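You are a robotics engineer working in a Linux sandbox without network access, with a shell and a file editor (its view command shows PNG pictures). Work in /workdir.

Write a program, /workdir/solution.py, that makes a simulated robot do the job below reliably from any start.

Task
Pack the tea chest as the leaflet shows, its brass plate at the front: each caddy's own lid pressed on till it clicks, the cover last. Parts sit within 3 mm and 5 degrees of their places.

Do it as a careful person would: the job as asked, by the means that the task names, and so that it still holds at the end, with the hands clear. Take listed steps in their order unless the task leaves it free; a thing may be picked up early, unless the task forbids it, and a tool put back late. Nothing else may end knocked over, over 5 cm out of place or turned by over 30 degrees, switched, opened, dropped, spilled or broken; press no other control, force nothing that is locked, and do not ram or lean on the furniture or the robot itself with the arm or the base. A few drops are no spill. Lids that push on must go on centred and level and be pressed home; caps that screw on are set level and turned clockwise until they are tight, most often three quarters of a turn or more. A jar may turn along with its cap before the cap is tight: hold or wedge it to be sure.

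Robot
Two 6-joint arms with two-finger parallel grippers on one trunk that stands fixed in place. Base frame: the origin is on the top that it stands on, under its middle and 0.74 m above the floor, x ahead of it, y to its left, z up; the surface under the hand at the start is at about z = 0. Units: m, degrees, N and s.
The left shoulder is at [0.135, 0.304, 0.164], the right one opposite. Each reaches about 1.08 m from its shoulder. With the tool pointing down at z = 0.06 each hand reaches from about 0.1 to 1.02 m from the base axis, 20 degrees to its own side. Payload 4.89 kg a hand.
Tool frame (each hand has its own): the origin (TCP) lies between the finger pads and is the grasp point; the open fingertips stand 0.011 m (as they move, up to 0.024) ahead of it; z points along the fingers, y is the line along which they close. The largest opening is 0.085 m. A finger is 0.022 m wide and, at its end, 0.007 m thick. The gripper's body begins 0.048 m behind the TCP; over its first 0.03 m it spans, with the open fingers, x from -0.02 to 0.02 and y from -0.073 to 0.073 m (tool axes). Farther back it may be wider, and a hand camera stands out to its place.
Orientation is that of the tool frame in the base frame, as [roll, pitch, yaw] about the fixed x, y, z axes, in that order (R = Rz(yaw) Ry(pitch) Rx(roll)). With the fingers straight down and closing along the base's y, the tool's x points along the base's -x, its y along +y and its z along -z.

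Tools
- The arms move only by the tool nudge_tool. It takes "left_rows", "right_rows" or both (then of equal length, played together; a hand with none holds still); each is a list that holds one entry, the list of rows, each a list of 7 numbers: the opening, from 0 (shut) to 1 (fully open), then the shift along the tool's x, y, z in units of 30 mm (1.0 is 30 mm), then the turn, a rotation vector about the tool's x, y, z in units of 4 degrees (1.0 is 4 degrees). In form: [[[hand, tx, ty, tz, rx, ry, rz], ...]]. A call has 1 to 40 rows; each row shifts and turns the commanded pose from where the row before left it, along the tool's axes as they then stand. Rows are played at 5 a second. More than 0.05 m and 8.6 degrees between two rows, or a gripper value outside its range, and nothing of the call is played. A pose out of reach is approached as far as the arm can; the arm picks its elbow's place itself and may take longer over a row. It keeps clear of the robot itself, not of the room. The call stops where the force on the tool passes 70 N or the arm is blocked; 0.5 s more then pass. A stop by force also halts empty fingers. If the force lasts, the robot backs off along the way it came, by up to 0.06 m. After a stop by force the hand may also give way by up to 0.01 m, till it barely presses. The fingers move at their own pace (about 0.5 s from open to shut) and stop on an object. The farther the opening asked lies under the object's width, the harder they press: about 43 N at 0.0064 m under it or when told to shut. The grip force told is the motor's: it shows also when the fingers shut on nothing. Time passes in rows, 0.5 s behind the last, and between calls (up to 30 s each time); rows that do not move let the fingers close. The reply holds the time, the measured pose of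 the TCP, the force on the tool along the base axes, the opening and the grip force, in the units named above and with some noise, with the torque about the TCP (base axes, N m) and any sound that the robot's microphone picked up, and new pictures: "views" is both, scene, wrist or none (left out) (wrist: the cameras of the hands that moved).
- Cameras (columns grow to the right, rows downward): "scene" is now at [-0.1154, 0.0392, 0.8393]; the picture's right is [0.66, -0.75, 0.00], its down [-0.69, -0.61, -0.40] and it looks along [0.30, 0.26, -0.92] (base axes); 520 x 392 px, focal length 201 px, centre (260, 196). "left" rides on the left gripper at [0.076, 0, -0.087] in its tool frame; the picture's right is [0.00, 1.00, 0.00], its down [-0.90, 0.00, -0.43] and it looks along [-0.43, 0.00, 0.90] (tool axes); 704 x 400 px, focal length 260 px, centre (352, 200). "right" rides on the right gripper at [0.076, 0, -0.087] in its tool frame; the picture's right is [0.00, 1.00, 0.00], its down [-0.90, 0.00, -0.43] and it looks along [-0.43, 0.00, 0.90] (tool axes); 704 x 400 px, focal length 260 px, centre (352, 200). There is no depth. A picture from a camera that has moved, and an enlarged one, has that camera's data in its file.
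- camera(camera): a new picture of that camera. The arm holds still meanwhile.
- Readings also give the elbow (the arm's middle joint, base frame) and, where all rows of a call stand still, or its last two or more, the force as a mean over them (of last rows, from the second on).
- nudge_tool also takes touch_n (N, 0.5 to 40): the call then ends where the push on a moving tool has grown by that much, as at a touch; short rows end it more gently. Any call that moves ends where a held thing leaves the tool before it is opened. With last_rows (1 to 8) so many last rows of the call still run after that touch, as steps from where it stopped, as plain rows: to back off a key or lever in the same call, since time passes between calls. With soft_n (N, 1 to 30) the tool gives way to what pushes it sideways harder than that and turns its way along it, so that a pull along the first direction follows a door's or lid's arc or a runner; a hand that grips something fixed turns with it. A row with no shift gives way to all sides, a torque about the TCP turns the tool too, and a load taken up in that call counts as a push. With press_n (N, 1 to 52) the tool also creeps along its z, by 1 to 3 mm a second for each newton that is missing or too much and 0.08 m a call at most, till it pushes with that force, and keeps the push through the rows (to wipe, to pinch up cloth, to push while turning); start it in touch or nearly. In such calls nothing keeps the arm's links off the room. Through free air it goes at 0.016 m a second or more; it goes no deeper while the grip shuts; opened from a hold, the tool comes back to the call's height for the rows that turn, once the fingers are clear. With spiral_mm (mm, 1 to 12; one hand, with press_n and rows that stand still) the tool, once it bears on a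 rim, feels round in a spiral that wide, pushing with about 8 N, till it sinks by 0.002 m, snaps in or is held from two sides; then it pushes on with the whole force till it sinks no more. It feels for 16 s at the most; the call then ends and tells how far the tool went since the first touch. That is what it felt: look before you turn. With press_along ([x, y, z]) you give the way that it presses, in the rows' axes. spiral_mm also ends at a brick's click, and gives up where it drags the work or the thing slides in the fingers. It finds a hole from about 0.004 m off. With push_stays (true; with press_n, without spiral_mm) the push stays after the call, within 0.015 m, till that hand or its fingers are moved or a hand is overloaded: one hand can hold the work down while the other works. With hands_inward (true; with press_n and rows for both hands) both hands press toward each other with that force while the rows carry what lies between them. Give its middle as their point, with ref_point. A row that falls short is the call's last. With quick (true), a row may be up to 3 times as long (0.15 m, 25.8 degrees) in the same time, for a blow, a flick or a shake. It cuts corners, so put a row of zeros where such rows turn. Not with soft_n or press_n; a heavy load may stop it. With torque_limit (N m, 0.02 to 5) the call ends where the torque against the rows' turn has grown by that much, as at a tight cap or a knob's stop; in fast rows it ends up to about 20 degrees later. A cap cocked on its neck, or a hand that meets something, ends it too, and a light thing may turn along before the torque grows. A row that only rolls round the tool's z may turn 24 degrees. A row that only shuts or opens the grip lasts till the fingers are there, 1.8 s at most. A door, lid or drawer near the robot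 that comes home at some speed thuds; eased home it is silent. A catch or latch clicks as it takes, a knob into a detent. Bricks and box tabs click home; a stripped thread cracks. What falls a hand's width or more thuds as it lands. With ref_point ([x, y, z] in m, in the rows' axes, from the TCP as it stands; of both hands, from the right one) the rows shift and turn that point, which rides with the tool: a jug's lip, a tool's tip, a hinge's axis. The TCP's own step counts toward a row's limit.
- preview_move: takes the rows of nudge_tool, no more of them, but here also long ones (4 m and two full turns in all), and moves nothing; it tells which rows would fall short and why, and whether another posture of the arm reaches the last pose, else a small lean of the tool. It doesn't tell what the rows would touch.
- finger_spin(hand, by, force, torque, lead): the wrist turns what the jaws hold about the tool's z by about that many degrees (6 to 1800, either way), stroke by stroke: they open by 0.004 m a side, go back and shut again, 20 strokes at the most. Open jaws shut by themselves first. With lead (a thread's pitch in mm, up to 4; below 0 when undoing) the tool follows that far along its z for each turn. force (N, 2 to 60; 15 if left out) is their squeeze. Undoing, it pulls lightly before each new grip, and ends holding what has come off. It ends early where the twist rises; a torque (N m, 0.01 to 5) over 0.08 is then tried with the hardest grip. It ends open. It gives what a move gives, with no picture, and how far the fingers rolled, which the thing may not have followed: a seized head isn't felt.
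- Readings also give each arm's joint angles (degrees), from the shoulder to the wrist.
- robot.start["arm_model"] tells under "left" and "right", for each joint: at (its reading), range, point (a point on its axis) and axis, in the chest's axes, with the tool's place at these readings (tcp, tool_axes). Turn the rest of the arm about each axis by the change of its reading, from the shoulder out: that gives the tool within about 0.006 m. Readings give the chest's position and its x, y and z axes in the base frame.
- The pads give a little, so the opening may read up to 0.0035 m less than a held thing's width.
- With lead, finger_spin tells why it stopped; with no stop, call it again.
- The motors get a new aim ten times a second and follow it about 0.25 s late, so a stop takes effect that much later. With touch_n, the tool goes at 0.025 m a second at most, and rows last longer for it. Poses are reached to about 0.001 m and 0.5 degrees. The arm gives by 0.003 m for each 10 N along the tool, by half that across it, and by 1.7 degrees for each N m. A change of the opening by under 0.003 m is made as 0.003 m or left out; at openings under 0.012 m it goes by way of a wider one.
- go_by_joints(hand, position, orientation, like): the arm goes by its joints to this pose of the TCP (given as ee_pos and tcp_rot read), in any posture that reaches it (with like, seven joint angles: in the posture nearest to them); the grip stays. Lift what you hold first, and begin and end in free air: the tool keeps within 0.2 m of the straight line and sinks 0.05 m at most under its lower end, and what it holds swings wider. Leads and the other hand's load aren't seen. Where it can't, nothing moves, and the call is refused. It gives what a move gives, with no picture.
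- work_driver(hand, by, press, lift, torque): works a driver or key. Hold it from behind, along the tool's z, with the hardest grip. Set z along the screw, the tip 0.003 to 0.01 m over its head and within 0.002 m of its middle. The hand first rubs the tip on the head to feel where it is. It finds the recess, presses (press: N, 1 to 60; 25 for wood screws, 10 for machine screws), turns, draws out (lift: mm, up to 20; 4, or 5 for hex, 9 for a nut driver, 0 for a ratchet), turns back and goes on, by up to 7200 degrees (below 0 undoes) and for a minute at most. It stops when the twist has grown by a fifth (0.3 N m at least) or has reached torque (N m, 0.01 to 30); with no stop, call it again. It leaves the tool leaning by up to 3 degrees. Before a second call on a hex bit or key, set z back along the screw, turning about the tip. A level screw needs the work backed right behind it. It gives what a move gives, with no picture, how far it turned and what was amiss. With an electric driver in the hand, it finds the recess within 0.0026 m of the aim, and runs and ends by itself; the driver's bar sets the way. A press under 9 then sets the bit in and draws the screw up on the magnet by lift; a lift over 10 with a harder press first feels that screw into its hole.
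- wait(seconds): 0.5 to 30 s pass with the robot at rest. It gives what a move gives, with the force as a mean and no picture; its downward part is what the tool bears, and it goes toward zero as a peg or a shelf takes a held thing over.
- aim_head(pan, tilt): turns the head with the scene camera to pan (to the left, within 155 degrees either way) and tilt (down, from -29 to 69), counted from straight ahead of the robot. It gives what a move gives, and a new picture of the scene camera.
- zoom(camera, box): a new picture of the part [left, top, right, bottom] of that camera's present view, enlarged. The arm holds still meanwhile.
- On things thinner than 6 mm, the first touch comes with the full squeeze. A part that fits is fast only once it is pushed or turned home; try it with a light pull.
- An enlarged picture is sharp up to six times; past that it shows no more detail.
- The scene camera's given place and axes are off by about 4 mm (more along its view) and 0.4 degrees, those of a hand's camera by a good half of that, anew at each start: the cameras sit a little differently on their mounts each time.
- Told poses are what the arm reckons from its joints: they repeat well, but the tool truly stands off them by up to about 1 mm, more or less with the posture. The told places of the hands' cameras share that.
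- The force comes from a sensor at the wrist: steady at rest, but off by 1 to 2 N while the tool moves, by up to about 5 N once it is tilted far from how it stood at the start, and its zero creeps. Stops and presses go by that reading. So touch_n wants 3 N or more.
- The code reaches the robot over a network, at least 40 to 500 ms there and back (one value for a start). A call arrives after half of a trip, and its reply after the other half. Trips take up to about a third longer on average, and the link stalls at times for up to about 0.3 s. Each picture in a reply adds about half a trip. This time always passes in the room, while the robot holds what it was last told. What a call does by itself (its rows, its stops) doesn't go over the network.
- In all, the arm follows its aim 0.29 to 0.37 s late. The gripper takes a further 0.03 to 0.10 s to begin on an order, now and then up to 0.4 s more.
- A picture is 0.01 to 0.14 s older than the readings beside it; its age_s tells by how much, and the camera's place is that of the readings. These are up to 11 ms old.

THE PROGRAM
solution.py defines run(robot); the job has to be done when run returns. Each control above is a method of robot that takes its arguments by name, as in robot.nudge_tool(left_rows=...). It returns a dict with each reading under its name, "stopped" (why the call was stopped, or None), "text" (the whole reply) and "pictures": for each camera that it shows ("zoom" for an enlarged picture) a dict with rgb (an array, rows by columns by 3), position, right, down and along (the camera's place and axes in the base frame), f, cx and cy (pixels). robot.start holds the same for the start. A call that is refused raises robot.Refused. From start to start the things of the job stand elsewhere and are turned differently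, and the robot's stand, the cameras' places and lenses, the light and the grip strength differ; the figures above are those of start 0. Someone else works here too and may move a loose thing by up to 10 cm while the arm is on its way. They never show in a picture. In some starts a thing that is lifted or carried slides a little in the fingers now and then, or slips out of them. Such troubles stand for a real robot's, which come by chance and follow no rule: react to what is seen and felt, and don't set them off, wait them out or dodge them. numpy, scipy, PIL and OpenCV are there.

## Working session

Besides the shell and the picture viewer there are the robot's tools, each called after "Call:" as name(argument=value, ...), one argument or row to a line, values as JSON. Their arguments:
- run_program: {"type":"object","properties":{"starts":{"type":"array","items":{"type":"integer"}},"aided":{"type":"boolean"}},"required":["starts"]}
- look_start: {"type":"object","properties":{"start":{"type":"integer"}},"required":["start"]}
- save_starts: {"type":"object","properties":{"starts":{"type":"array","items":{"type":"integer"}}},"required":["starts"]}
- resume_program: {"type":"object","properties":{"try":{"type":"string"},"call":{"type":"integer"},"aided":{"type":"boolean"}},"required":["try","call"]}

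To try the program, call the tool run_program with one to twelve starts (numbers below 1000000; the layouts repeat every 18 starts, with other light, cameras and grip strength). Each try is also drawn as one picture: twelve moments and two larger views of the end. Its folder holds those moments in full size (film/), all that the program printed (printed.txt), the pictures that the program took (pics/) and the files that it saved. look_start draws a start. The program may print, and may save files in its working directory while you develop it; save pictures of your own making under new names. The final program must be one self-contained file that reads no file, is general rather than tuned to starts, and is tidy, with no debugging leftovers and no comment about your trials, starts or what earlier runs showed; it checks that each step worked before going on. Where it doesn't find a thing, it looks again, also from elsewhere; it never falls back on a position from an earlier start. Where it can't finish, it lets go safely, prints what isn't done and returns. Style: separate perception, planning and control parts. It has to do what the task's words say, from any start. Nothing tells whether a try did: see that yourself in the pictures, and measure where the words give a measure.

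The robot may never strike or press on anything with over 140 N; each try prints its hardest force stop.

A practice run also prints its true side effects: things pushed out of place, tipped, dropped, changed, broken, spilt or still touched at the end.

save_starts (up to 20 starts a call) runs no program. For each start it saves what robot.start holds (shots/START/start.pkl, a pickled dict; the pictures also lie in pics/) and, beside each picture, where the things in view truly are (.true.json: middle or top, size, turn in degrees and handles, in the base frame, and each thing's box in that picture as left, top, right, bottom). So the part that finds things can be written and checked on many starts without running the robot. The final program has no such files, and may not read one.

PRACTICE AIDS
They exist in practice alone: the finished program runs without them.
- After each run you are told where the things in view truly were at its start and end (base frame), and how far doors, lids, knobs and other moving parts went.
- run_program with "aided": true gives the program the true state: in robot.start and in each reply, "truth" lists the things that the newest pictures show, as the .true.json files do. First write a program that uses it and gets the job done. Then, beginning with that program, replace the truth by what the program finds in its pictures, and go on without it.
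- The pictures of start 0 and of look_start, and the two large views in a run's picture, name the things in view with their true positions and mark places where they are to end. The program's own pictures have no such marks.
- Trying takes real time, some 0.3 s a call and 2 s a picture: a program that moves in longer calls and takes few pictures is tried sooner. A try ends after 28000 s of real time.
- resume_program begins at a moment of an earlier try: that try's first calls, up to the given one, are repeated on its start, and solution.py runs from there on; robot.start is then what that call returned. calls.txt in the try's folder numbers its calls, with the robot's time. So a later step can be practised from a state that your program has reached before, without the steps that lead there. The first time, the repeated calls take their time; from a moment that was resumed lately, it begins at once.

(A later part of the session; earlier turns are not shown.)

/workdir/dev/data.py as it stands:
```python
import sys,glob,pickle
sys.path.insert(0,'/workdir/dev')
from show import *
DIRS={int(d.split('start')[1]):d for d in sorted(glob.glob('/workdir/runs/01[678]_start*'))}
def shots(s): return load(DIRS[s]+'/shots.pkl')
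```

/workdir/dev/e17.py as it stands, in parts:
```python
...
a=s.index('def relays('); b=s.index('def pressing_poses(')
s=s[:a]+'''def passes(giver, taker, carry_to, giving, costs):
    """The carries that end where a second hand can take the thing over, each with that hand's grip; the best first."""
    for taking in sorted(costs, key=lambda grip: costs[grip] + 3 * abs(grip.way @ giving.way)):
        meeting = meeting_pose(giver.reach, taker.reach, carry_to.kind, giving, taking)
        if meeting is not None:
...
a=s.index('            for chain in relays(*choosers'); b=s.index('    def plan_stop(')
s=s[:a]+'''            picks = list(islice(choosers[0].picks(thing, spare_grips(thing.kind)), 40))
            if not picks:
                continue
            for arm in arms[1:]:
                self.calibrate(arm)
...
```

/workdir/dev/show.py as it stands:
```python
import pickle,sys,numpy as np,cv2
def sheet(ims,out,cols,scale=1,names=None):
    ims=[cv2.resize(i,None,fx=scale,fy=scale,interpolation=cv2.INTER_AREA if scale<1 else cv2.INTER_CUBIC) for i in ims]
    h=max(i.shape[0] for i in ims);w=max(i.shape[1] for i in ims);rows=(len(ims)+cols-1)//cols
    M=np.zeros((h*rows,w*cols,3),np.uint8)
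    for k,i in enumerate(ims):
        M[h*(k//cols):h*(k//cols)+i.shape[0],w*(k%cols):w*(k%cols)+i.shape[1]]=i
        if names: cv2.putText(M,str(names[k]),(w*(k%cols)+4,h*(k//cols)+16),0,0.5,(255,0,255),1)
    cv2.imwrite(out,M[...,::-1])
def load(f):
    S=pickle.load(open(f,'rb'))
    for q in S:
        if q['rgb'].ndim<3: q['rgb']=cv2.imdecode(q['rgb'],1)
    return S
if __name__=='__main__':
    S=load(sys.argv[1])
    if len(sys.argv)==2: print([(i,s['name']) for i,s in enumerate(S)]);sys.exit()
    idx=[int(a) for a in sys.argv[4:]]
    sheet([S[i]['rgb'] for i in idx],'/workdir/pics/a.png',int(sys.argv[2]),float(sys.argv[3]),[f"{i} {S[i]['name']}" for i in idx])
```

Call:
run_program(
  starts=[1026,1027,1028,1029,1030,1031,1032,1033,1034,1035,1036,1037],
)

```text
start 1026: the program ran to its end; ended at 1013 s after 803 calls; force stops 0; side effects: none; picture: runs/063_start1026/film.png
truly, at the start (base frame, m): short divider middle [0.197, 0.62, 0.026], turned -90.0 degrees; short divider middle [0.157, 0.62, 0.026], turned -90.0 degrees; green tea caddy middle [0.223, 0.137, 0.03], turned -2.0 degrees; red tea caddy middle [0.061, 0.156, 0.03], turned 16.0 degrees; yellow tea caddy middle [0.242, 0.204, 0.03], turned -90.0 degrees; blue tea caddy middle [0.101, 0.233, 0.03], turned -81.0 degrees; white tea caddy middle [0.183, 0.057, 0.03], turned -105.0 degrees; black tea caddy middle [0.135, 0.147, 0.03], turned -99.0 degrees; chest cover middle [0.339, 0.668, 0.037], turned -96.0 degrees; green caddy lid middle [0.288, 0.023, 0.008], turned -91.0 degrees; red caddy lid middle [0.31, 0.221, 0.008], turned -100.0 degrees; yellow caddy lid middle [0.374, 0.298, 0.008], turned -9.0 degrees; blue caddy lid middle [0.38, 0.133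, 0.008], turned -95.0 degrees; white caddy lid middle [0.392, 0.22, 0.008], turned -87.0 degrees; black caddy lid middle [0.374, 0.388, 0.008], turned -83.0 degrees; leaflet middle [0.537, 0.42, 0.133], turned -90.0 degrees
truly, at the end (base frame, m): long divider middle [0.239, 0.384, 0.03], turned 90.0 degrees; short divider middle [0.24, 0.413, 0.03], turned 180.0 degrees; short divider middle [0.239, 0.355, 0.03], turned 180.0 degrees; green tea caddy middle [0.268, 0.443, 0.038], turned -90.0 degrees; red tea caddy middle [0.268, 0.384, 0.038], turned -91.0 degrees; yellow tea caddy middle [0.268, 0.326, 0.038], turned -91.0 degrees; blue tea caddy middle [0.21, 0.443, 0.038], turned -90.0 degrees; white tea caddy middle [0.21, 0.385, 0.038], turned -90.0 degrees; chest cover middle [0.239, 0.384, 0.071], turned -91.0 degrees; green caddy lid middle [0.268, 0.443, 0.066], turned -47.0 degrees; red caddy lid middle [0.268, 0.384, 0.066], turned -57.0 degrees; yellow caddy lid middle [0.268, 0.326, 0.066], turned 35.0 degrees; blue caddy lid middle [0.21, 0.443, 0.066], turned 40.0 degrees; white caddy lid middle [0.21, 0.385, 0.066], turned -43.0 degrees; black caddy lid middle [0.209, 0.328, 0.066], turned -38.0 degrees; tea chest middle [0.238, 0.384, 0.021], turned -90.0 degrees
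The tea chest is packed.

start 1027: the program ran to its end; ended at 1123 s after 732 calls; force stops 0; side effects: none; picture: runs/063_start1027/film.png
truly, at the start (base frame, m): long divider middle [0.287, 0.62, 0.026], turned -90.0 degrees; short divider middle [0.247, 0.62, 0.026], turned -90.0 degrees; short divider middle [0.207, 0.62, 0.026], turned -90.0 degrees; green tea caddy middle [0.289, 0.148, 0.03], turned -81.0 degrees; red tea caddy middle [0.122, 0.161, 0.03], turned -88.0 degrees; yellow tea caddy middle [0.291, 0.241, 0.03], turned -83.0 degrees; white tea caddy middle [0.202, 0.036, 0.03], turned -119.0 degrees; black tea caddy middle [0.197, 0.146, 0.03], turned -78.0 degrees; chest cover middle [0.414, 0.61, 0.037], turned -95.0 degrees; green caddy lid middle [0.299, 0.019, 0.008], turned -52.0 degrees; red caddy lid middle [0.375, 0.225, 0.008], turned -101.0 degrees; yellow caddy lid middle [0.433, 0.304, 0.008], turned -103.0 degrees; blue caddy lid middle [0.393, 0.149, 0.008], turned -95.0 degrees; white caddy lid middle [0.457, 0.225, 0.008], turned -81.0 degrees; black caddy lid middle [0.434, 0.453, 0.008], turned -110.0 degrees; tea strainer middle [0.445, -0.217, 0.036], turned -90.0 degrees
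truly, at the end (base frame, m): long divider middle [0.289, 0.385, 0.03], turned -90.0 degrees; short divider middle [0.29, 0.415, 0.03], turned 180.0 degrees; short divider middle [0.289, 0.356, 0.03], turned 180.0 degrees; green tea caddy middle [0.319, 0.443, 0.038], turned -91.0 degrees; red tea caddy middle [0.319, 0.386, 0.038], turned -91.0 degrees; yellow tea caddy middle [0.319, 0.328, 0.038], turned -90.0 degrees; blue tea caddy middle [0.261, 0.444, 0.038], turned -90.0 degrees; white tea caddy middle [0.261, 0.387, 0.038], turned -91.0 degrees; black tea caddy middle [0.26, 0.329, 0.038], turned -90.0 degrees; chest cover middle [0.289, 0.385, 0.071], turned -90.0 degrees; green caddy lid middle [0.319, 0.443, 0.066], turned -97.0 degrees; red caddy lid middle [0.319, 0.386, 0.066], turned -56.0 degrees; yellow caddy lid middle [0.319, 0.328, 0.066], turned -147.0 degrees; blue caddy lid middle [0.261, 0.444, 0.066], turned -54.0 degrees; white caddy lid middle [0.261, 0.387, 0.066], turned -36.0 degrees; black caddy lid middle [0.26, 0.329, 0.066], turned 160.0 degrees
black caddy: the black caddy was not where it had been
The tea chest is packed.

start 1028: the program ran to its end; ended at 1060 s after 737 calls; force stops 0; side effects: none; picture: runs/063_start1028/film.png
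truly, at the start (base frame, m): green tea caddy middle [0.294, 0.144, 0.03], turned -80.0 degrees; red tea caddy middle [0.108, 0.195, 0.03], turned -62.0 degrees; yellow tea caddy middle [0.293, 0.239, 0.03], turned -93.0 degrees; blue tea caddy middle [0.209, 0.233, 0.03], turned -73.0 degrees; white tea caddy middle [0.227, 0.048, 0.03], turned -38.0 degrees; black tea caddy middle [0.214, 0.139, 0.03], turned -77.0 degrees; chest cover middle [0.384, 0.649, 0.037], turned -83.0 degrees; green caddy lid middle [0.333, 0.067, 0.008], turned -80.0 degrees; red caddy lid middle [0.36, 0.233, 0.008], turned -85.0 degrees; yellow caddy lid middle [0.429, 0.311, 0.008], turned -87.0 degrees; blue caddy lid middle [0.397, 0.147, 0.008], turned -80.0 degrees; white caddy lid middle [0.445, 0.223, 0.008], turned -72.0 degrees; black caddy lid middle [0.408, 0.477, 0.008], turned -116.0 degrees; leaflet middle [0.596, 0.438, 0.133], turned -91.0 degrees; tea chest middle [0.287, 0.385, 0.021], turned -90.0 degrees; tea glass middle [0.445, -0.125, 0.053], turned -90.0 degrees
truly, at the end (base frame, m): long divider middle [0.289, 0.385, 0.03], turned -90.0 degrees; short divider middle [0.289, 0.414, 0.03], turned 180.0 degrees; short divider middle [0.289, 0.356, 0.03], turned 179.0 degrees; green tea caddy middle [0.318, 0.443, 0.038], turned -90.0 degrees; red tea caddy middle [0.318, 0.386, 0.038], turned -90.0 degrees; yellow tea caddy middle [0.317, 0.327, 0.038], turned -90.0 degrees; blue tea caddy middle [0.261, 0.444, 0.038], turned -90.0 degrees; white tea caddy middle [0.259, 0.385, 0.038], turned -91.0 degrees; black tea caddy middle [0.26, 0.328, 0.038], turned -90.0 degrees; chest cover middle [0.288, 0.385, 0.071], turned -90.0 degrees; green caddy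 lid middle [0.318, 0.443, 0.066], turned -124.0 degrees; red caddy lid middle [0.318, 0.386, 0.066], turned -85.0 degrees; yellow caddy lid middle [0.317, 0.327, 0.066], turned -42.0 degrees; blue caddy lid middle [0.261, 0.444, 0.066], turned -126.0 degrees; white caddy lid middle [0.259, 0.385, 0.066], turned -27.0 degrees; black caddy lid middle [0.26, 0.328, 0.066], turned -161.0 degrees
The tea chest is packed.

start 1029: the program ran to its end; ended at 844 s after 649 calls; force stops 0; side effects: none; picture: runs/063_start1029/film.png
truly, at the start (base frame, m): long divider middle [0.287, 0.22, 0.026], turned -90.0 degrees; short divider middle [0.247, 0.22, 0.026], turned -90.0 degrees; short divider middle [0.207, 0.22, 0.026], turned -90.0 degrees; green tea caddy middle [0.292, -0.246, 0.03], turned -93.0 degrees; red tea caddy middle [0.114, -0.221, 0.03], turned -59.0 degrees; yellow tea caddy middle [0.293, -0.151, 0.03], turned -89.0 degrees; blue tea caddy middle [0.148, -0.084, 0.03], turned -125.0 degrees; white tea caddy middle [0.192, -0.337, 0.03], turned -92.0 degrees; black tea caddy middle [0.206, -0.162, 0.03], turned -106.0 degrees; chest cover middle [0.394, 0.247, 0.037], turned -82.0 degrees; green caddy lid middle [0.356, -0.374, 0.008], turned -74.0 degrees; red caddy lid middle [0.364, -0.178, 0.008], turned -91.0 degrees; yellow caddy lid middle [0.43, -0.1, 0.008], turned -98.0 degrees; blue caddy lid middle [0.366, -0.298, 0.008], turned -72.0 degrees; white caddy lid middle [0.442, -0.217, 0.008], turned -91.0 degrees; black caddy lid middle [0.403, 0.06, 0.008], turned -62.0 degrees
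truly, at the end (base frame, m): long divider middle [0.286, -0.017, 0.03], turned -90.0 degrees; short divider middle [0.285, 0.012, 0.03], turned 180.0 degrees; short divider middle [0.285, -0.046, 0.03], turned -180.0 degrees; green tea caddy middle [0.315, 0.041, 0.038], turned -90.0 degrees; red tea caddy middle [0.315, -0.017, 0.038], turned -91.0 degrees; yellow tea caddy middle [0.316, -0.075, 0.038], turned -90.0 degrees; blue tea caddy middle [0.257, 0.041, 0.038], turned -90.0 degrees; white tea caddy middle [0.258, -0.017, 0.038], turned -90.0 degrees; black tea caddy middle [0.257, -0.076, 0.038], turned -91.0 degrees; chest cover middle [0.286, -0.017, 0.071], turned -90.0 degrees; green caddy lid middle [0.315, 0.041, 0.066], turned -74.0 degrees; red caddy lid middle [0.315, -0.017, 0.066], turned -47.0 degrees; yellow caddy lid middle [0.316, -0.075, 0.066], turned -54.0 degrees; blue caddy lid middle [0.257, 0.041, 0.066], turned -116.0 degrees; white caddy lid middle [0.258, -0.017, 0.066], turned -47.0 degrees; black caddy lid middle [0.257, -0.076, 0.066], turned -17.0 degrees
The tea chest is packed.

start 1030: the program ran to its end; ended at 915 s after 668 calls; force stops 0; side effects: none; picture: runs/063_start1030/film.png
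truly, at the start (base frame, m): long divider middle [0.287, 0.22, 0.026], turned -90.0 degrees; short divider middle [0.247, 0.22, 0.026], turned -90.0 degrees; short divider middle [0.207, 0.22, 0.026], turned -90.0 degrees; green tea caddy middle [0.285, -0.24, 0.03], turned -86.0 degrees; red tea caddy middle [0.141, -0.29, 0.03], turned -101.0 degrees; yellow tea caddy middle [0.285, -0.168, 0.03], turned -99.0 degrees; blue tea caddy middle [0.135, -0.069, 0.03], turned -78.0 degrees; white tea caddy middle [0.273, -0.34, 0.03], turned -104.0 degrees; black tea caddy middle [0.2, -0.18, 0.03], turned -121.0 degrees; chest cover middle [0.4, 0.222, 0.037], turned -92.0 degrees; green caddy lid middle [0.456, -0.308, 0.008], turned -89.0 degrees; red caddy lid middle [0.366, -0.166, 0.008], turned -91.0 degrees; yellow caddy lid middle [0.436, -0.112, 0.008], turned -81.0 degrees; blue caddy lid middle [0.373, -0.271, 0.008], turned -87.0 degrees; white caddy lid middle [0.435, -0.183, 0.008], turned -99.0 degrees; black caddy lid middle [0.413, -0.015, 0.008], turned -71.0 degrees
truly, at the end (base frame, m): long divider middle [0.286, -0.016, 0.03], turned -90.0 degrees; short divider middle [0.286, 0.014, 0.03], turned 180.0 degrees; short divider middle [0.286, -0.044, 0.03], turned 180.0 degrees; green tea caddy middle [0.315, 0.042, 0.038], turned -89.0 degrees; red tea caddy middle [0.315, -0.016, 0.038], turned -92.0 degrees; yellow tea caddy middle [0.316, -0.073, 0.038], turned -90.0 degrees; blue tea caddy middle [0.257, 0.041, 0.038], turned -91.0 degrees; white tea caddy middle [0.258, -0.017, 0.038], turned -89.0 degrees; black tea caddy middle [0.258, -0.075, 0.038], turned -91.0 degrees; chest cover middle [0.286, -0.016, 0.071], turned -90.0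 degrees; green caddy lid middle [0.315, 0.042, 0.066], turned -44.0 degrees; red caddy lid middle [0.315, -0.016, 0.066], turned -46.0 degrees; yellow caddy lid middle [0.316, -0.073, 0.066], turned -82.0 degrees; blue caddy lid middle [0.257, 0.041, 0.066], turned -42.0 degrees; white caddy lid middle [0.258, -0.017, 0.066], turned -55.0 degrees; black caddy lid middle [0.258, -0.075, 0.066], turned -27.0 degrees
The tea chest is packed.

start 1031: the program ran to its end; ended at 794 s after 638 calls; force stops 0; side effects: none; picture: runs/063_start1031/film.png
truly, at the start (base frame, m): long divider middle [0.287, 0.22, 0.026], turned -90.0 degrees; short divider middle [0.247, 0.22, 0.026], turned -90.0 degrees; short divider middle [0.207, 0.22, 0.026], turned -90.0 degrees; green tea caddy middle [0.298, -0.258, 0.03], turned -83.0 degrees; red tea caddy middle [0.119, -0.219, 0.03], turned -73.0 degrees; yellow tea caddy middle [0.282, -0.177, 0.03], turned -89.0 degrees; blue tea caddy middle [0.118, -0.109, 0.03], turned -86.0 degrees; white tea caddy middle [0.293, -0.344, 0.03], turned -92.0 degrees; black tea caddy middle [0.196, -0.16, 0.03], turned -68.0 degrees; chest cover middle [0.383, 0.329, 0.037], turned 93.0 degrees; green caddy lid middle [0.367, -0.345, 0.008], turned -83.0 degrees; red caddy lid middle [0.383, -0.182, 0.008], turned -92.0 degrees; yellow caddy lid middle [0.443, -0.1, 0.008], turned 172.0 degrees; blue caddy lid middle [0.4, -0.269, 0.008], turned -98.0 degrees; white caddy lid middle [0.447, -0.18, 0.008], turned -90.0 degrees; black caddy lid middle [0.44, -0.007, 0.008], turned -105.0 degrees
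truly, at the end (base frame, m): long divider middle [0.287, -0.015, 0.03], turned -90.0 degrees; short divider middle [0.287, 0.014, 0.03], turned -180.0 degrees; short divider middle [0.286, -0.044, 0.03], turned -180.0 degrees; green tea caddy middle [0.316, 0.043, 0.038], turned -90.0 degrees; red tea caddy middle [0.317, -0.015, 0.038], turned -89.0 degrees; yellow tea caddy middle [0.317, -0.073, 0.038], turned -91.0 degrees; blue tea caddy middle [0.259, 0.042, 0.038], turned -91.0 degrees; white tea caddy middle [0.258, -0.016, 0.038], turned -89.0 degrees; black tea caddy middle [0.258, -0.073, 0.038], turned -90.0 degrees; chest cover middle [0.287, -0.014, 0.071], turned 90.0 degrees; green caddy lid middle [0.316, 0.043, 0.066], turned -34.0 degrees; red caddy lid middle [0.317, -0.015, 0.066], turned -138.0 degrees; yellow caddy lid middle [0.317, -0.073, 0.066], turned -143.0 degrees; blue caddy lid middle [0.259, 0.042, 0.066], turned -144.0 degrees; white caddy lid middle [0.258, -0.016, 0.066], turned -45.0 degrees; black caddy lid middle [0.258, -0.073, 0.066], turned -149.0 degrees
The tea chest is packed.

start 1032: the program ran to its end; ended at 1119 s after 703 calls; force stops 0; side effects: caddy blue lid on the floor; hs arm0 is still touched; picture: runs/063_start1032/film.png
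truly, at the start (base frame, m): long divider middle [0.287, 0.22, 0.026], turned -90.0 degrees; short divider middle [0.247, 0.22, 0.026], turned -90.0 degrees; short divider middle [0.207, 0.22, 0.026], turned -90.0 degrees; green tea caddy middle [0.29, -0.244, 0.03], turned -85.0 degrees; red tea caddy middle [0.067, -0.197, 0.03], turned -17.0 degrees; yellow tea caddy middle [0.281, -0.16, 0.03], turned -80.0 degrees; blue tea caddy middle [0.115, -0.113, 0.03], turned -102.0 degrees; white tea caddy middle [0.198, -0.363, 0.03], turned -65.0 degrees; black tea caddy middle [0.167, -0.228, 0.03], turned -115.0 degrees; chest cover middle [0.374, 0.201, 0.037], turned -90.0 degrees; green caddy lid middle [0.396, -0.34, 0.008], turned -120.0 degrees; red caddy lid middle [0.372, -0.176, 0.008], turned -83.0 degrees; yellow caddy lid middle [0.412, -0.1, 0.008], turned -90.0 degrees; blue caddy lid middle [0.444, -0.254, 0.008], turned -64.0 degrees; white caddy lid middle [0.447, -0.18, 0.008], turned -90.0 degrees; black caddy lid middle [0.423, -0.02, 0.008], turned 164.0 degrees
truly, at the end (base frame, m): long divider middle [0.286, -0.014, 0.03], turned -90.0 degrees; short divider middle [0.285, 0.015, 0.03], turned 180.0 degrees; short divider middle [0.285, -0.044, 0.03], turned -180.0 degrees; green tea caddy middle [0.315, 0.044, 0.038], turned -91.0 degrees; red tea caddy middle [0.316, -0.015, 0.038], turned -90.0 degrees; yellow tea caddy middle [0.315, -0.073, 0.038], turned -90.0 degrees; blue tea caddy middle [0.256, 0.043, 0.038], turned -90.0 degrees; white tea caddy middle [0.256, -0.014, 0.038], turned -90.0 degrees; black tea caddy middle [0.257, -0.072, 0.038], turned -91.0 degrees; chest cover middle [0.374, 0.201, 0.037], turned -90.0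 degrees; green caddy lid middle [0.315, 0.044, 0.066], turned -164.0 degrees; red caddy lid middle [0.316, -0.015, 0.066], turned -128.0 degrees; yellow caddy lid middle [0.315, -0.073, 0.066], turned -90.0 degrees; blue caddy lid middle [-0.17, -0.449, -0.732], turned 11.0 degrees; white caddy lid middle [0.447, -0.18, 0.008], turned -90.0 degrees; black caddy lid middle [0.423, -0.02, 0.008], turned 164.0 degrees
green caddy: the green caddy was not where it had been
blue lid: the left arm stopped: stopped in row 6 (left hand): the held thing left the tool; the commanded pose is now the measured one
blue lid: the left arm stopped: stopped in row 12 (left hand): the arm was blocked (upper arm on something outside); the commanded pose is now the measured one
blue lid: the blue lid is nowhere to be seen
blue lid: the blue lid is nowhere to be seen
blue lid: the blue lid is nowhere to be seen
blue lid: the blue lid is nowhere to be seen
blue lid: the blue lid is nowhere to be seen
blue lid: the blue lid is nowhere to be seen
blue lid: the blue lid is nowhere to be seen
blue lid: the blue lid is nowhere to be seen
Not done: blue lid, white lid, black lid, cover

start 1033: the program ran to its end; ended at 1010 s after 766 calls; force stops 0; side effects: none; picture: runs/063_start1033/film.png
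truly, at the start (base frame, m): long divider middle [0.287, 0.67, 0.026], turned -90.0 degrees; short divider middle [0.247, 0.67, 0.026], turned -90.0 degrees; short divider middle [0.207, 0.67, 0.026], turned -90.0 degrees; green tea caddy middle [0.302, 0.204, 0.03], turned -95.0 degrees; red tea caddy middle [0.091, 0.168, 0.03], turned -69.0 degrees; yellow tea caddy middle [0.298, 0.285, 0.03], turned -81.0 degrees; blue tea caddy middle [0.156, 0.3, 0.03], turned -79.0 degrees; white tea caddy middle [0.266, 0.124, 0.03], turned -54.0 degrees; black tea caddy middle [0.188, 0.172, 0.03], turned -88.0 degrees; chest cover middle [0.385, 0.643, 0.037], turned -90.0 degrees; green caddy lid middle [0.442, 0.133, 0.008], turned -92.0 degrees; red caddy lid middle [0.375, 0.285, 0.008], turned -8.0 degrees; yellow caddy lid middle [0.408, 0.355, 0.008], turned 92.0 degrees; blue caddy lid middle [0.392, 0.203, 0.008], turned -90.0 degrees; white caddy lid middle [0.448, 0.271, 0.008], turned -96.0 degrees; black caddy lid middle [0.405, 0.43, 0.008], turned -111.0 degrees
truly, at the end (base frame, m): long divider middle [0.29, 0.436, 0.03], turned 90.0 degrees; short divider middle [0.289, 0.465, 0.03], turned -180.0 degrees; short divider middle [0.29, 0.407, 0.03], turned -180.0 degrees; green tea caddy middle [0.318, 0.494, 0.038], turned -90.0 degrees; red tea caddy middle [0.319, 0.437, 0.038], turned -90.0 degrees; yellow tea caddy middle [0.318, 0.378, 0.038], turned -90.0 degrees; blue tea caddy middle [0.26, 0.495, 0.038], turned -90.0 degrees; white tea caddy middle [0.261, 0.435, 0.038], turned -90.0 degrees; black tea caddy middle [0.261, 0.379, 0.038], turned -89.0 degrees; chest cover middle [0.289, 0.436, 0.071], turned -90.0 degrees; green caddy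 lid middle [0.318, 0.494, 0.066], turned -136.0 degrees; red caddy lid middle [0.319, 0.437, 0.066], turned -53.0 degrees; yellow caddy lid middle [0.318, 0.378, 0.066], turned 93.0 degrees; blue caddy lid middle [0.26, 0.495, 0.066], turned -134.0 degrees; white caddy lid middle [0.261, 0.435, 0.066], turned -141.0 degrees; black caddy lid middle [0.261, 0.379, 0.066], turned -155.0 degrees
The tea chest is packed.

start 1034: the program ran to its end; ended at 980 s after 713 calls; force stops 0; side effects: none; picture: runs/063_start1034/film.png
truly, at the start (base frame, m): long divider middle [0.337, 0.27, 0.026], turned -90.0 degrees; short divider middle [0.297, 0.27, 0.026], turned -90.0 degrees; short divider middle [0.257, 0.27, 0.026], turned -90.0 degrees; green tea caddy middle [0.332, -0.21, 0.03], turned -92.0 degrees; red tea caddy middle [0.135, -0.248, 0.03], turned -58.0 degrees; yellow tea caddy middle [0.334, -0.122, 0.03], turned -94.0 degrees; blue tea caddy middle [0.16, 0.001, 0.03], turned -124.0 degrees; white tea caddy middle [0.34, -0.317, 0.03], turned -63.0 degrees; black tea caddy middle [0.248, -0.238, 0.03], turned -98.0 degrees; chest cover middle [0.436, 0.259, 0.037], turned -93.0 degrees; green caddy lid middle [0.488, -0.223, 0.008], turned -86.0 degrees; red caddy lid middle [0.407, -0.119, 0.008], turned -91.0 degrees; yellow caddy lid middle [0.458, -0.054, 0.008], turned -92.0 degrees; blue caddy lid middle [0.405, -0.207, 0.008], turned -81.0 degrees; white caddy lid middle [0.476, -0.123, 0.008], turned -78.0 degrees; black caddy lid middle [0.47, 0.088, 0.008], turned 22.0 degrees
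truly, at the end (base frame, m): long divider middle [0.335, 0.034, 0.03], turned -90.0 degrees; short divider middle [0.335, 0.064, 0.03], turned 179.0 degrees; short divider middle [0.335, 0.006, 0.03], turned 179.0 degrees; green tea caddy middle [0.365, 0.092, 0.038], turned -90.0 degrees; red tea caddy middle [0.365, 0.035, 0.038], turned -91.0 degrees; yellow tea caddy middle [0.365, -0.024, 0.038], turned -91.0 degrees; blue tea caddy middle [0.307, 0.093, 0.038], turned -90.0 degrees; white tea caddy middle [0.307, 0.036, 0.038], turned -91.0 degrees; black tea caddy middle [0.306, -0.022, 0.038], turned -91.0 degrees; chest cover middle [0.335, 0.035, 0.071], turned -91.0 degrees; green caddy lid middle [0.365, 0.092, 0.066], turned -42.0 degrees; red caddy lid middle [0.365, 0.035, 0.066], turned -2.0 degrees; yellow caddy lid middle [0.365, -0.024, 0.066], turned -92.0 degrees; blue caddy lid middle [0.307, 0.093, 0.066], turned -33.0 degrees; white caddy lid middle [0.307, 0.036, 0.066], turned -34.0 degrees; black caddy lid middle [0.306, -0.022, 0.066], turned 66.0 degrees
yellow caddy: the fingers did not close on it
The tea chest is packed.

start 1035: the program ran to its end; ended at 947 s after 636 calls; force stops 0; side effects: none; picture: runs/063_start1035/film.png
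truly, at the start (base frame, m): long divider middle [0.337, 0.67, 0.026], turned -90.0 degrees; short divider middle [0.297, 0.67, 0.026], turned -90.0 degrees; green tea caddy middle [0.337, 0.2, 0.03], turned -90.0 degrees; red tea caddy middle [0.177, 0.161, 0.03], turned -86.0 degrees; yellow tea caddy middle [0.332, 0.289, 0.03], turned -90.0 degrees; blue tea caddy middle [0.21, 0.306, 0.03], turned -76.0 degrees; white tea caddy middle [0.276, 0.099, 0.03], turned -80.0 degrees; black tea caddy middle [0.254, 0.2, 0.03], turned -90.0 degrees; chest cover middle [0.431, 0.669, 0.037], turned -96.0 degrees; green caddy lid middle [0.495, 0.105, 0.008], turned -105.0 degrees; red caddy lid middle [0.429, 0.284, 0.008], turned -96.0 degrees; yellow caddy lid middle [0.449, 0.364, 0.008], turned -96.0 degrees; blue caddy lid middle [0.431, 0.189, 0.008], turned -76.0 degrees; white caddy lid middle [0.511, 0.242, 0.008], turned -112.0 degrees; black caddy lid middle [0.45, 0.43, 0.008], turned -90.0 degrees; leaflet middle [0.636, 0.548, 0.133], turned -91.0 degrees
truly, at the end (base frame, m): long divider middle [0.339, 0.435, 0.03], turned 90.0 degrees; short divider middle [0.339, 0.464, 0.03], turned -180.0 degrees; short divider middle [0.34, 0.406, 0.03], turned 180.0 degrees; green tea caddy middle [0.367, 0.493, 0.038], turned -90.0 degrees; red tea caddy middle [0.369, 0.436, 0.038], turned -90.0 degrees; yellow tea caddy middle [0.369, 0.377, 0.038], turned -91.0 degrees; blue tea caddy middle [0.311, 0.493, 0.038], turned -89.0 degrees; white tea caddy middle [0.311, 0.436, 0.038], turned -89.0 degrees; black tea caddy middle [0.311, 0.377, 0.038], turned -90.0 degrees; chest cover middle [0.339, 0.435, 0.071], turned -90.0 degrees; green caddy lid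 middle [0.367, 0.493, 0.066], turned -59.0 degrees; red caddy lid middle [0.369, 0.436, 0.066], turned -141.0 degrees; yellow caddy lid middle [0.369, 0.377, 0.066], turned -6.0 degrees; blue caddy lid middle [0.311, 0.493, 0.066], turned -121.0 degrees; white caddy lid middle [0.311, 0.436, 0.066], turned -156.0 degrees; black caddy lid middle [0.311, 0.377, 0.066], turned -45.0 degrees
The tea chest is packed.

start 1036: the simulator could not run this start; take another

start 1037: the program ran to its end; ended at 1076 s after 680 calls; force stops 0; side effects: none; picture: runs/063_start1037/film.png
truly, at the start (base frame, m): long divider middle [0.337, 0.27, 0.026], turned -90.0 degrees; short divider middle [0.297, 0.27, 0.026], turned -90.0 degrees; short divider middle [0.257, 0.27, 0.026], turned -90.0 degrees; green tea caddy middle [0.332, -0.205, 0.03], turned -180.0 degrees; red tea caddy middle [0.143, -0.246, 0.03], turned -75.0 degrees; yellow tea caddy middle [0.34, -0.12, 0.03], turned -88.0 degrees; blue tea caddy middle [0.176, -0.071, 0.03], turned -70.0 degrees; white tea caddy middle [0.245, -0.294, 0.03], turned -102.0 degrees; black tea caddy middle [0.197, -0.15, 0.03], turned -66.0 degrees; chest cover middle [0.424, 0.285, 0.037], turned -89.0 degrees; green caddy lid middle [0.422, -0.302, 0.008], turned 176.0 degrees; red caddy lid middle [0.409, -0.129, 0.008], turned -99.0 degrees; yellow caddy lid middle [0.459, -0.039, 0.008], turned -83.0 degrees; blue caddy lid middle [0.441, -0.228, 0.008], turned -94.0 degrees; white caddy lid middle [0.478, -0.157, 0.008], turned 178.0 degrees; black caddy lid middle [0.461, 0.08, 0.008], turned -101.0 degrees
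truly, at the end (base frame, m): long divider middle [0.336, 0.035, 0.03], turned 90.0 degrees; short divider middle [0.335, 0.064, 0.03], turned 0.0 degrees; short divider middle [0.335, 0.006, 0.03], turned -180.0 degrees; green tea caddy middle [0.365, 0.092, 0.038], turned -90.0 degrees; red tea caddy middle [0.366, 0.035, 0.038], turned -90.0 degrees; yellow tea caddy middle [0.367, -0.023, 0.038], turned -90.0 degrees; blue tea caddy middle [0.308, 0.092, 0.038], turned -89.0 degrees; white tea caddy middle [0.307, 0.035, 0.038], turned -90.0 degrees; black tea caddy middle [0.308, -0.024, 0.038], turned -89.0 degrees; chest cover middle [0.336, 0.034, 0.071], turned -90.0 degrees; green caddy lid middle [0.365, 0.092, 0.066], turned 86.0 degrees; red caddy lid middle [0.366, 0.035, 0.066], turned -144.0 degrees; yellow caddy lid middle [0.367, -0.023, 0.066], turned -95.0 degrees; blue caddy lid middle [0.308, 0.092, 0.066], turned -50.0 degrees; white caddy lid middle [0.307, 0.035, 0.066], turned 133.0 degrees; black caddy lid middle [0.308, -0.024, 0.066], turned -146.0 degrees
yellow lid: the left arm stopped: stopped in row 2 (left hand): the force on the tool changed by as much as was asked; the commanded pose now lies on the row's line, as far along as the tool got
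The tea chest is packed.
```

View /workdir/runs/063_start1032/film.png

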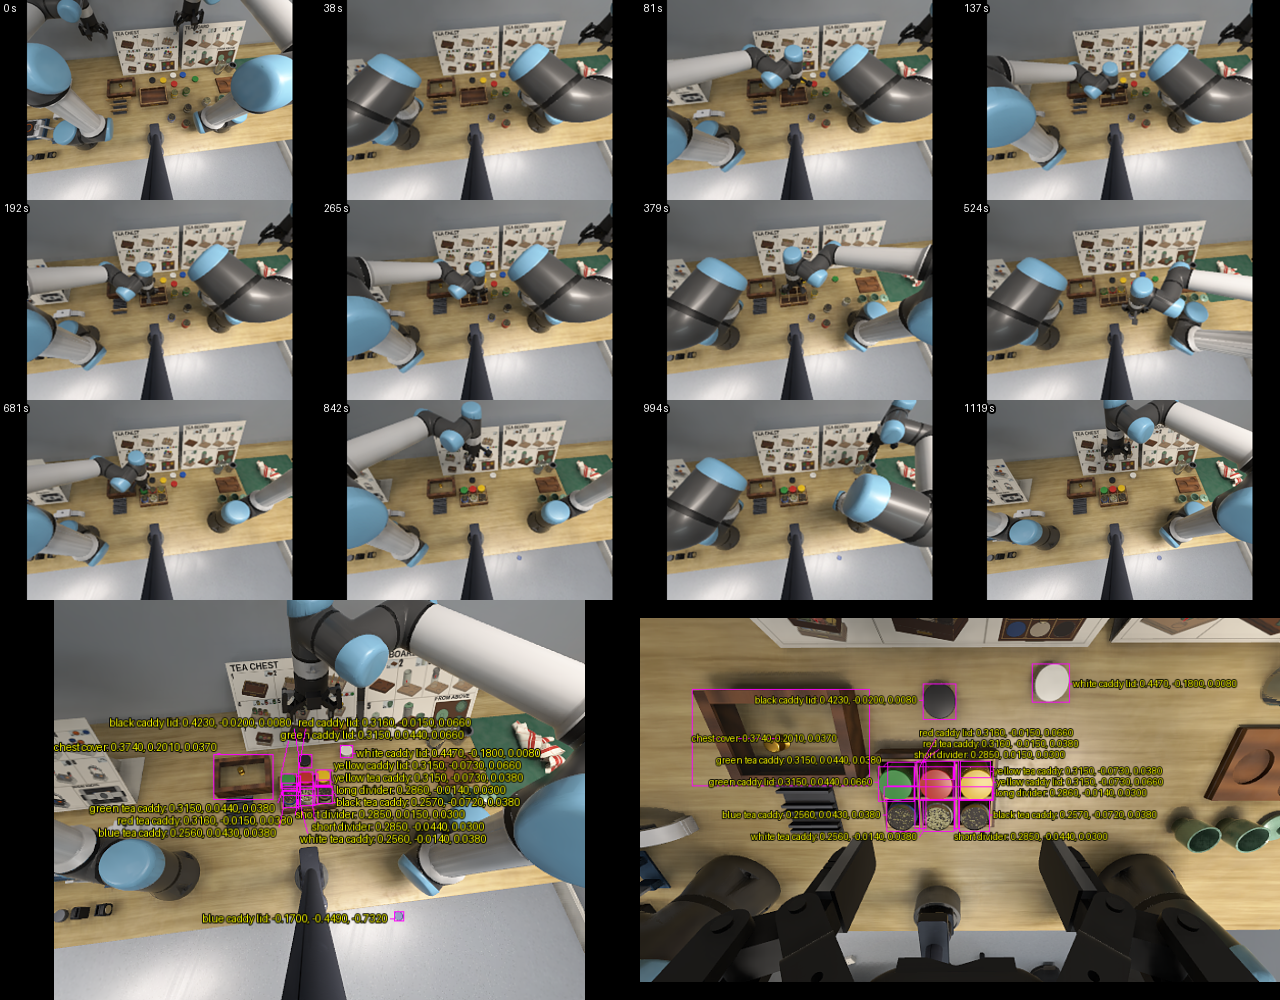

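```bash
cd /workdir; grep -n "held thing\|blocked" runs/063_start1032/calls.txt | cut -c1-250 | head; sed -n 1,3p runs/063_start1032/calls.txt | cut -c1-300; wc -l runs/063_start1032/calls.txt; ls runs/063_start1032/film runs/063_start1032/pics | head -30 | tr '\n' ' '
```

```text
1 0.1 s preview_move
2 3.2 s nudge_tool
3 3.4 s preview_move
703 runs/063_start1032/calls.txt
runs/063_start1032/film: 00_0s.png 01_38s.png 02_81s.png 03_137s.png 04_192s.png 05_265s.png 06_379s.png 07_524s.png 08_681s.png 09_842s.png 10_994s.png 11_1119s.png  runs/063_start1032/pics: 000_left.json 000_left.png 000_right.json 000_right.png 000_scene.json 000_scene.png 006_zoom.json 006_zoom.png 009_zoom.json 009_zoom.png 016_zoom.json 016_zoom.png 019_zoom.json 019_zoom.png 026_zoom.json 
```

```bash
cd /workdir; sed -n 1,147p src/50_planning.py | cut -c1-160
```

```text
# ---------------------------------------------------------------- planning: what the leaflet shows

@dataclass(frozen=True, eq=False)
class Part:
    """One step of the leaflet: a thing and its seat in the chest's axes."""
    name: str
    kind: Kind
    seat: np.ndarray


FLOOR = 0.008
CELLS = {"green": (0.029, 0.058), "red": (0.029, 0.0), "yellow": (0.029, -0.058),
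         "blue": (-0.029, 0.058), "white": (-0.029, 0.0), "black": (-0.029, -0.058)}
LEAFLET = [
    Part("long divider", LONG, upright(0, 0, FLOOR)),
    Part("first short divider", SHORT, upright(0, 0.029, FLOOR, 90)),
    Part("second short divider", SHORT, upright(0, -0.029, FLOOR, 90)),
    *[Part(f"{colour} caddy", CADDY, upright(*cell, FLOOR)) for colour, cell in CELLS.items()],
    *[Part(f"{colour} lid", LID, upright(*cell, FLOOR + 0.05)) for colour, cell in CELLS.items()],
    Part("cover", COVER, upright(0, 0, 0.034)),
]
LIDS = [part for part in LEAFLET if part.kind is LID]


def caddy_for(lid):
    return lid.replace("lid", "caddy")


def same_looking_turns(kind):
    """The turns about its own z after which a thing looks as before."""
    return {CADDY: (0,), LID: range(0, 360, 45)}.get(kind, (0, 180))


# ---------------------------------------------------------------- planning: reach and routes

HAND_CAMERA = pose((0.076, 0, -0.087), turn("y", -25.3) @ turn("z", 90))      # in the tool's axes
LEAFLETS_BEHIND_CHEST = 0.21


class Reach:
    """Where one arm stands, and which ways and poses suit it."""
    SIDESTEP = 0.134        # the wrist passes the foot's axis at this distance
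    SHOULDER_HEIGHT, WRIST_BEHIND_TCP = 0.164, 0.242
    RING, WRIST_RING = 0.29, 0.21       # on a route the TCP and the wrist keep so far from the foot's axis
    STATIONS = ((35, 0.33, 0.36), (90, 0.4, 0.26), (150, 0.5, 0.36))    # to park at: bearing, distance, height

    def __init__(self, side):
        self.sign = 1 if side == "left" else -1
        self.foot = np.array([0.06, 0.42 * self.sign])
        self.backdrop = np.inf      # the x at which the leaflets stand, leaning back to the wall

    def distance(self, point):
        return norm(point[:2] - self.foot)

    def wrist(self, tool):
        return tool[:3, 3] - self.WRIST_BEHIND_TCP * tool[:3, 2]

    def heading(self, tool):
        x, y = self.wrist(tool)[:2] - self.foot
        return np.degrees(np.arctan2(y, x) + self.sign * np.arcsin(min(1, self.SIDESTEP / np.hypot(x, y))))

    def body(self, tool):
        """The arm's foot and its shoulder, with the tool at a pose."""
        swung = upright(*self.foot, self.SHOULDER_HEIGHT, self.heading(tool))
        return [Thing(FOOT, upright(*self.foot)), Thing(SHOULDER, swung @ pose(axes=turn("x", 90 * self.sign)))]

    def unwound_yaw(self, tool):
        """The hand's yaw, counted so that the wrist passes no stop between two such values."""
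        return self.heading(tool) + wrap(yaw_of(tool) - self.heading(tool))

    def strain(self, tool):
        """How awkward a pose is: 0 if it is easy, infinite if it is plainly out of reach."""
        stretch = self.distance(self.wrist(tool))
        wrist_turn = abs(self.unwound_yaw(tool) - self.heading(tool))
        if not 0.195 < stretch < 0.93 or wrist_turn > 168 or not self.keeps_off_the_room(tool):
            return np.inf
        return 30 * max(0.26 - stretch, stretch - 0.84, 0) + max(wrist_turn - 140, 0) / 30

    def keeps_off_the_room(self, tool):
        """Whether the wrist's joints stay above what may stand on the table, and clear of the backdrop."""
        wrist, heading = self.wrist(tool), np.radians(self.heading(tool))
        outward = unit(np.cross(tool[:3, 2], (-np.sin(heading), np.cos(heading), 0)))
        camera = apply(tool, HAND_CAMERA[:3, 3])
        return wrist[2] - 0.1 * max(outward[2], 0) > 0.13 and all(
            x + girth < self.backdrop + min(0.7 * z, 0.21) for (x, _, z), girth in ((wrist, 0.07), (camera, 0.03)))

    def parked(self, station):
        bearing, distance, height = self.STATIONS[station - 1]
        angle = self.sign * bearing
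        return hand_pose((*self.foot, height) + turn("z", angle)[:, 0] * distance, angle)

    def station_clear_of(self, points):
        """The nearest station at which this arm leaves the other one room to work at these points."""
        if all(self.distance(point) > 0.38 for point in points):
            return 1
        joint = apply(self.body(self.parked(2))[1].pose, (0, 0, 0.14))
        return 2 if all(norm((point - joint)[:2]) > 0.22 for point in points) else 3

    def route(self, start, goal, height):
        """Legs of poses from start to goal, at that height or above and round the arm's own foot."""
        up, down = [at_height(end, max(end[2, 3], height)) for end in (start, goal)]
        out, back = [pose(self.off_foot(end[:3, 3], self.RING), end[:3, :3]) for end in (up, down)]
        between = [shifted(tool, *self.off_foot(self.wrist(tool), self.WRIST_RING) - self.wrist(tool))
                   for tool in (out, *self.sweep(out, back))]
        sweep = [tool for before, after in zip(between, between[1:]) for tool in line(before, after)]
        return [line(start, up), line(up, between[0]), sweep, line(between[-1], down), line(down, goal)]

    def off_foot(self, points, least):
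        spokes = points[..., :2] - self.foot
        lengths = np.maximum(norm(spokes, axis=-1, keepdims=True), least)
        return np.concatenate([self.foot + unit(spokes) * lengths, points[..., 2:]], axis=-1)

    def sweep(self, start, goal):
        track = self.off_foot(np.linspace(start[:3, 3], goal[:3, 3], 400), self.RING)
        run = np.r_[0, np.cumsum(norm(np.diff(track, axis=0), axis=1) + 1e-9)]
        first, last = self.unwound_yaw(start), self.unwound_yaw(goal)
        lean = turn("z", -first) @ start[:3, :3]
        change = rotation_vector(lean.T @ turn("z", -last) @ goal[:3, :3])
        return [pose([np.interp(share * run[-1], run, column) for column in track.T],
                     turn("z", first + share * (last - first)) @ lean
                     @ Rotation.from_rotvec(share * change).as_matrix())
                for share in shares(run[-1], abs(last - first) + np.degrees(norm(change)))]


def shares(length, degrees):
    """How much of a move is done after each of its rows."""
    count = int(np.ceil(max(length / 0.044, degrees / 8) - 1e-4))
    return np.arange(1, count + 1) / max(count, 1)


def line(start, goal):
    shift, change = goal[:3, 3] - start[:3, 3], rotation_vector(start[:3, :3].T @ goal[:3, :3])
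    return [pose(start[:3, 3] + share * shift, start[:3, :3] @ Rotation.from_rotvec(share * change).as_matrix())
            for share in shares(norm(shift), np.degrees(norm(change)))]


def awkwardness(tool):
    """A hand is best held upright with its camera toward the robot, away from unknown things."""
    return tilt_of(tool @ pose(axes=FINGERS_DOWN)) / 12 + (wrap(yaw_of(tool)) / 100) ** 2


# ---------------------------------------------------------------- planning: where to look from

FOCAL_LENGTH = 260
TRAVEL_HEIGHT = 0.15
```

```bash
cd /workdir; python3 - <<'E'
import cv2,numpy as np
d='runs/063_start1032/film/'
ims=[cv2.imread(d+f) for f in ('00_0s.png','09_842s.png','10_994s.png','11_1119s.png')]
print(ims[0].shape)
cv2.imwrite('pics/a.png',np.vstack([np.hstack(ims[:2]),np.hstack(ims[2:])]))
E
sed -n 1,132p src/60_control.py | cut -c1-160
```

```text
(400, 640, 3)


# ---------------------------------------------------------------- control

class Setback(Exception):
    """A step went wrong in a way that a fresh look and another try may mend."""


class Arm:
    """One arm with its gripper and its camera."""
    WIDEST = 0.085
    PICTURE = np.array([704.0, 400.0])

    def __init__(self, robot, side):
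        self.robot, self.side, self.reach = robot, side, Reach(side)
        self.mount_error = None
        self.opening = self.WIDEST
        self.station = 0        # where it is parked, if it is
        self.travel_height = TRAVEL_HEIGHT
        self.sounds = ""
        self.posture = [float(angle) for angle in robot.start[f"{side}_joint angles"]]
        self.read(robot.start)
        self.aim, self.aim_known = self.tool, True      # the commanded pose, reckoned from the rows

    def read(self, reply):
        def own(name):
            return reply.get(f"{self.side}_{name}")

        self.tool = pose(own("ee_pos"), Rotation.from_euler("xyz", own("tcp_rot"), degrees=True).as_matrix())
        self.gap = own("finger_gap")
        self.force = np.array(own("wrist_force") if own("mean force") is None else own("mean force"))
        self.sounds += str(reply.get("heard") or "")

    def rows(self, poses):
        steps = [inv(before) @ after for before, after in zip([self.aim, *poses], poses)]
        rows = [[min(self.opening / self.WIDEST, 1), *step[:3, 3] / 0.03,
                 *np.degrees(rotation_vector(step[:3, :3])) / 4] for step in steps]
        return {f"{self.side}_rows": [np.array(rows).tolist()]}

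    def can_follow(self, legs):
        """Whether the arm could run through these legs of poses, clear of the robot itself."""
        thinned = ([tool for leg in legs for tool in leg[::-stride][::-1]] for stride in range(1, 20))
        poses = next(poses for poses in thinned if len(poses) <= 40)
        return not poses or "every row is in reach" in self.robot.preview_move(**self.rows(poses))["text"]

    def way_in(self, tool):
        near = backed_off(tool, APPROACH)
        return [*self.route(near), line(near, tool)]

    def way_out(self, tool):
        clear = backed_off(tool, APPROACH)
        return [line(tool, clear), line(clear, at_height(clear, max(clear[2, 3], self.travel_height)))]

    def can_work_at(self, tool):
        return self.can_follow(self.way_in(tool) + self.way_out(tool))

    def can_make(self, carry):
        return self.can_follow(self.way_in(carry.pick) + carry.route(self.reach) + self.way_out(carry.drop))

    def follow(self, poses, **options):
        """Run through poses, and tell why the arm stopped early if it did."""
        for first in range(0, len(poses), 40):
            batch = poses[first:first + 40]
            reply = self.robot.nudge_tool(**self.rows(batch), **options)
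            self.read(reply)
            fell_short = self.aim_known and norm(self.tool[:3, 3] - batch[-1][:3, 3]) > 0.012
            if reply["stopped"] or fell_short or "press_n" in options:
                self.aim, self.aim_known = self.tool, False
                return reply["stopped"] or ("it fell short" if fell_short else None)
            self.aim = self.tool if "out of reach" in reply["text"] else batch[-1]
        return None

    def run(self, poses, **options):
        stopped = self.follow(poses, **options)
        if stopped:
            raise Setback(f"the {self.side} arm stopped: {stopped}")

    def go(self, target, rest=0, **options):
        """Move in a straight line, then stand still for some rows."""
        self.run(line(self.aim, target) + [target] * rest, **options)

    def get_clear(self, target):
        """Go straight into free air. There the readings tell the aim, if a stop or a press left it unknown."""
        self.go(target, rest=0 if self.aim_known else 3)
        if not self.aim_known:
            self.aim, self.aim_known = self.tool, True

    def rise(self, height=None):
        self.get_clear(at_height(self.aim, max(self.aim[2, 3], height or self.travel_height)))

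    def route(self, target, height=None):
        return self.reach.route(self.aim, target, height or self.travel_height)

    def fly(self, target, height=None):
        """Go to a pose through free air, and there bring the reckoned aim nearer to the readings."""
        self.run([tool for leg in self.route(target, height) for tool in leg] + [target])
        slip = inv(self.aim) @ self.tool
        self.aim = self.aim @ twist(0.3 * np.r_[slip[:3, 3], rotation_vector(slip[:3, :3])])

    def try_to_fly(self, target, height=None):
        possible = self.can_follow(self.route(target, height))
        if possible:
            self.fly(target, height)
        return possible

    def go_by_joints(self, target):
        """Go to a pose to which the usual route is barred, and arrive in the usual posture."""
        self.rise(0.22)
        angles = Rotation.from_matrix(target[:3, :3]).as_euler("xyz", degrees=True)
        self.read(self.robot.go_by_joints(hand=self.side, position=target[:3, 3].tolist(),
                                          orientation=angles.tolist(), like=self.posture))
        self.aim, self.aim_known = self.tool, False
        self.get_clear(target)

    def park(self, station):
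        """Turn away from the work, at least as far as this station."""
        while self.station < station:
            target = self.reach.parked(self.station + 1)
            if not self.try_to_fly(target):
                self.go_by_joints(target)
            self.station += 1

    def come_back(self):
        while self.station > 1:
            self.fly(self.reach.parked(self.station - 1))
            self.station -= 1
        self.station = 0

    def set_opening(self, opening):
        self.opening = opening
        self.run([self.aim])
```

View /workdir/pics/a.png

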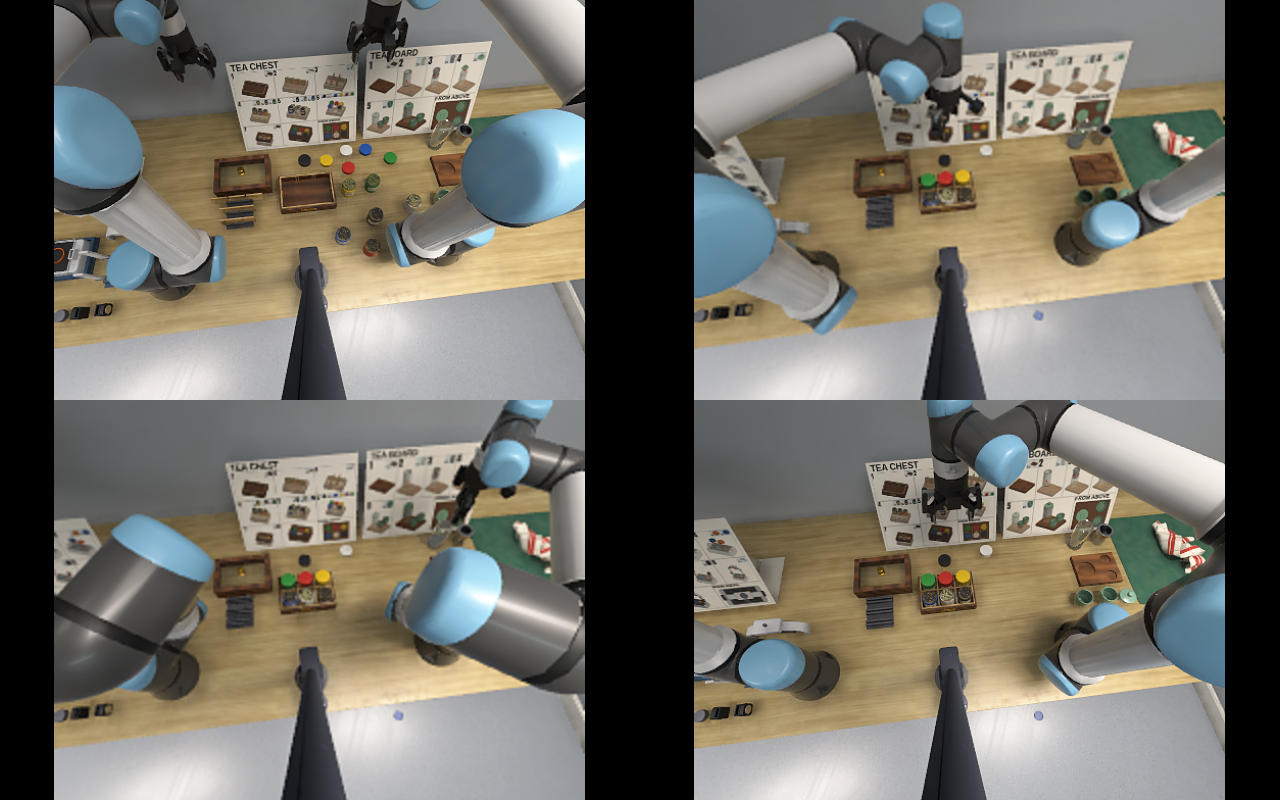

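```bash
cd /workdir/dev; cat > t_near.py <<'E'
import sys,glob,json,cv2,numpy as np
from data import sheet
run,x,y=sys.argv[1],float(sys.argv[2]),float(sys.argv[3]); ims=[];labs=[]
for f in sorted(glob.glob(f'/workdir/runs/{run}/pics/*_zoom.json'),key=lambda p:int(p.split('/')[-1].split('_')[0])):
    j=json.load(open(f)); j=j.get('camera',j) if isinstance(j.get('camera'),dict) else j
    p,a=np.array(j['position']),np.array(j['along']); hit=p-a*p[2]/a[2]
    n=int(f.split('/')[-1].split('_')[0])
    if np.hypot(hit[0]-x,hit[1]-y)<float(sys.argv[4]) and n>30: ims.append(cv2.imread(f[:-4]+'png')[...,::-1]); labs.append(str(n))
print(labs); sheet(ims[:12],'/workdir/pics/a.png',4,0.42,labs[:12])
E
python3 t_near.py 063_start1037 0.459 -0.039 0.06 | cut -c1-200
```

```text
['269', '300', '490', '493', '502', '505', '508', '515', '524', '533']
```

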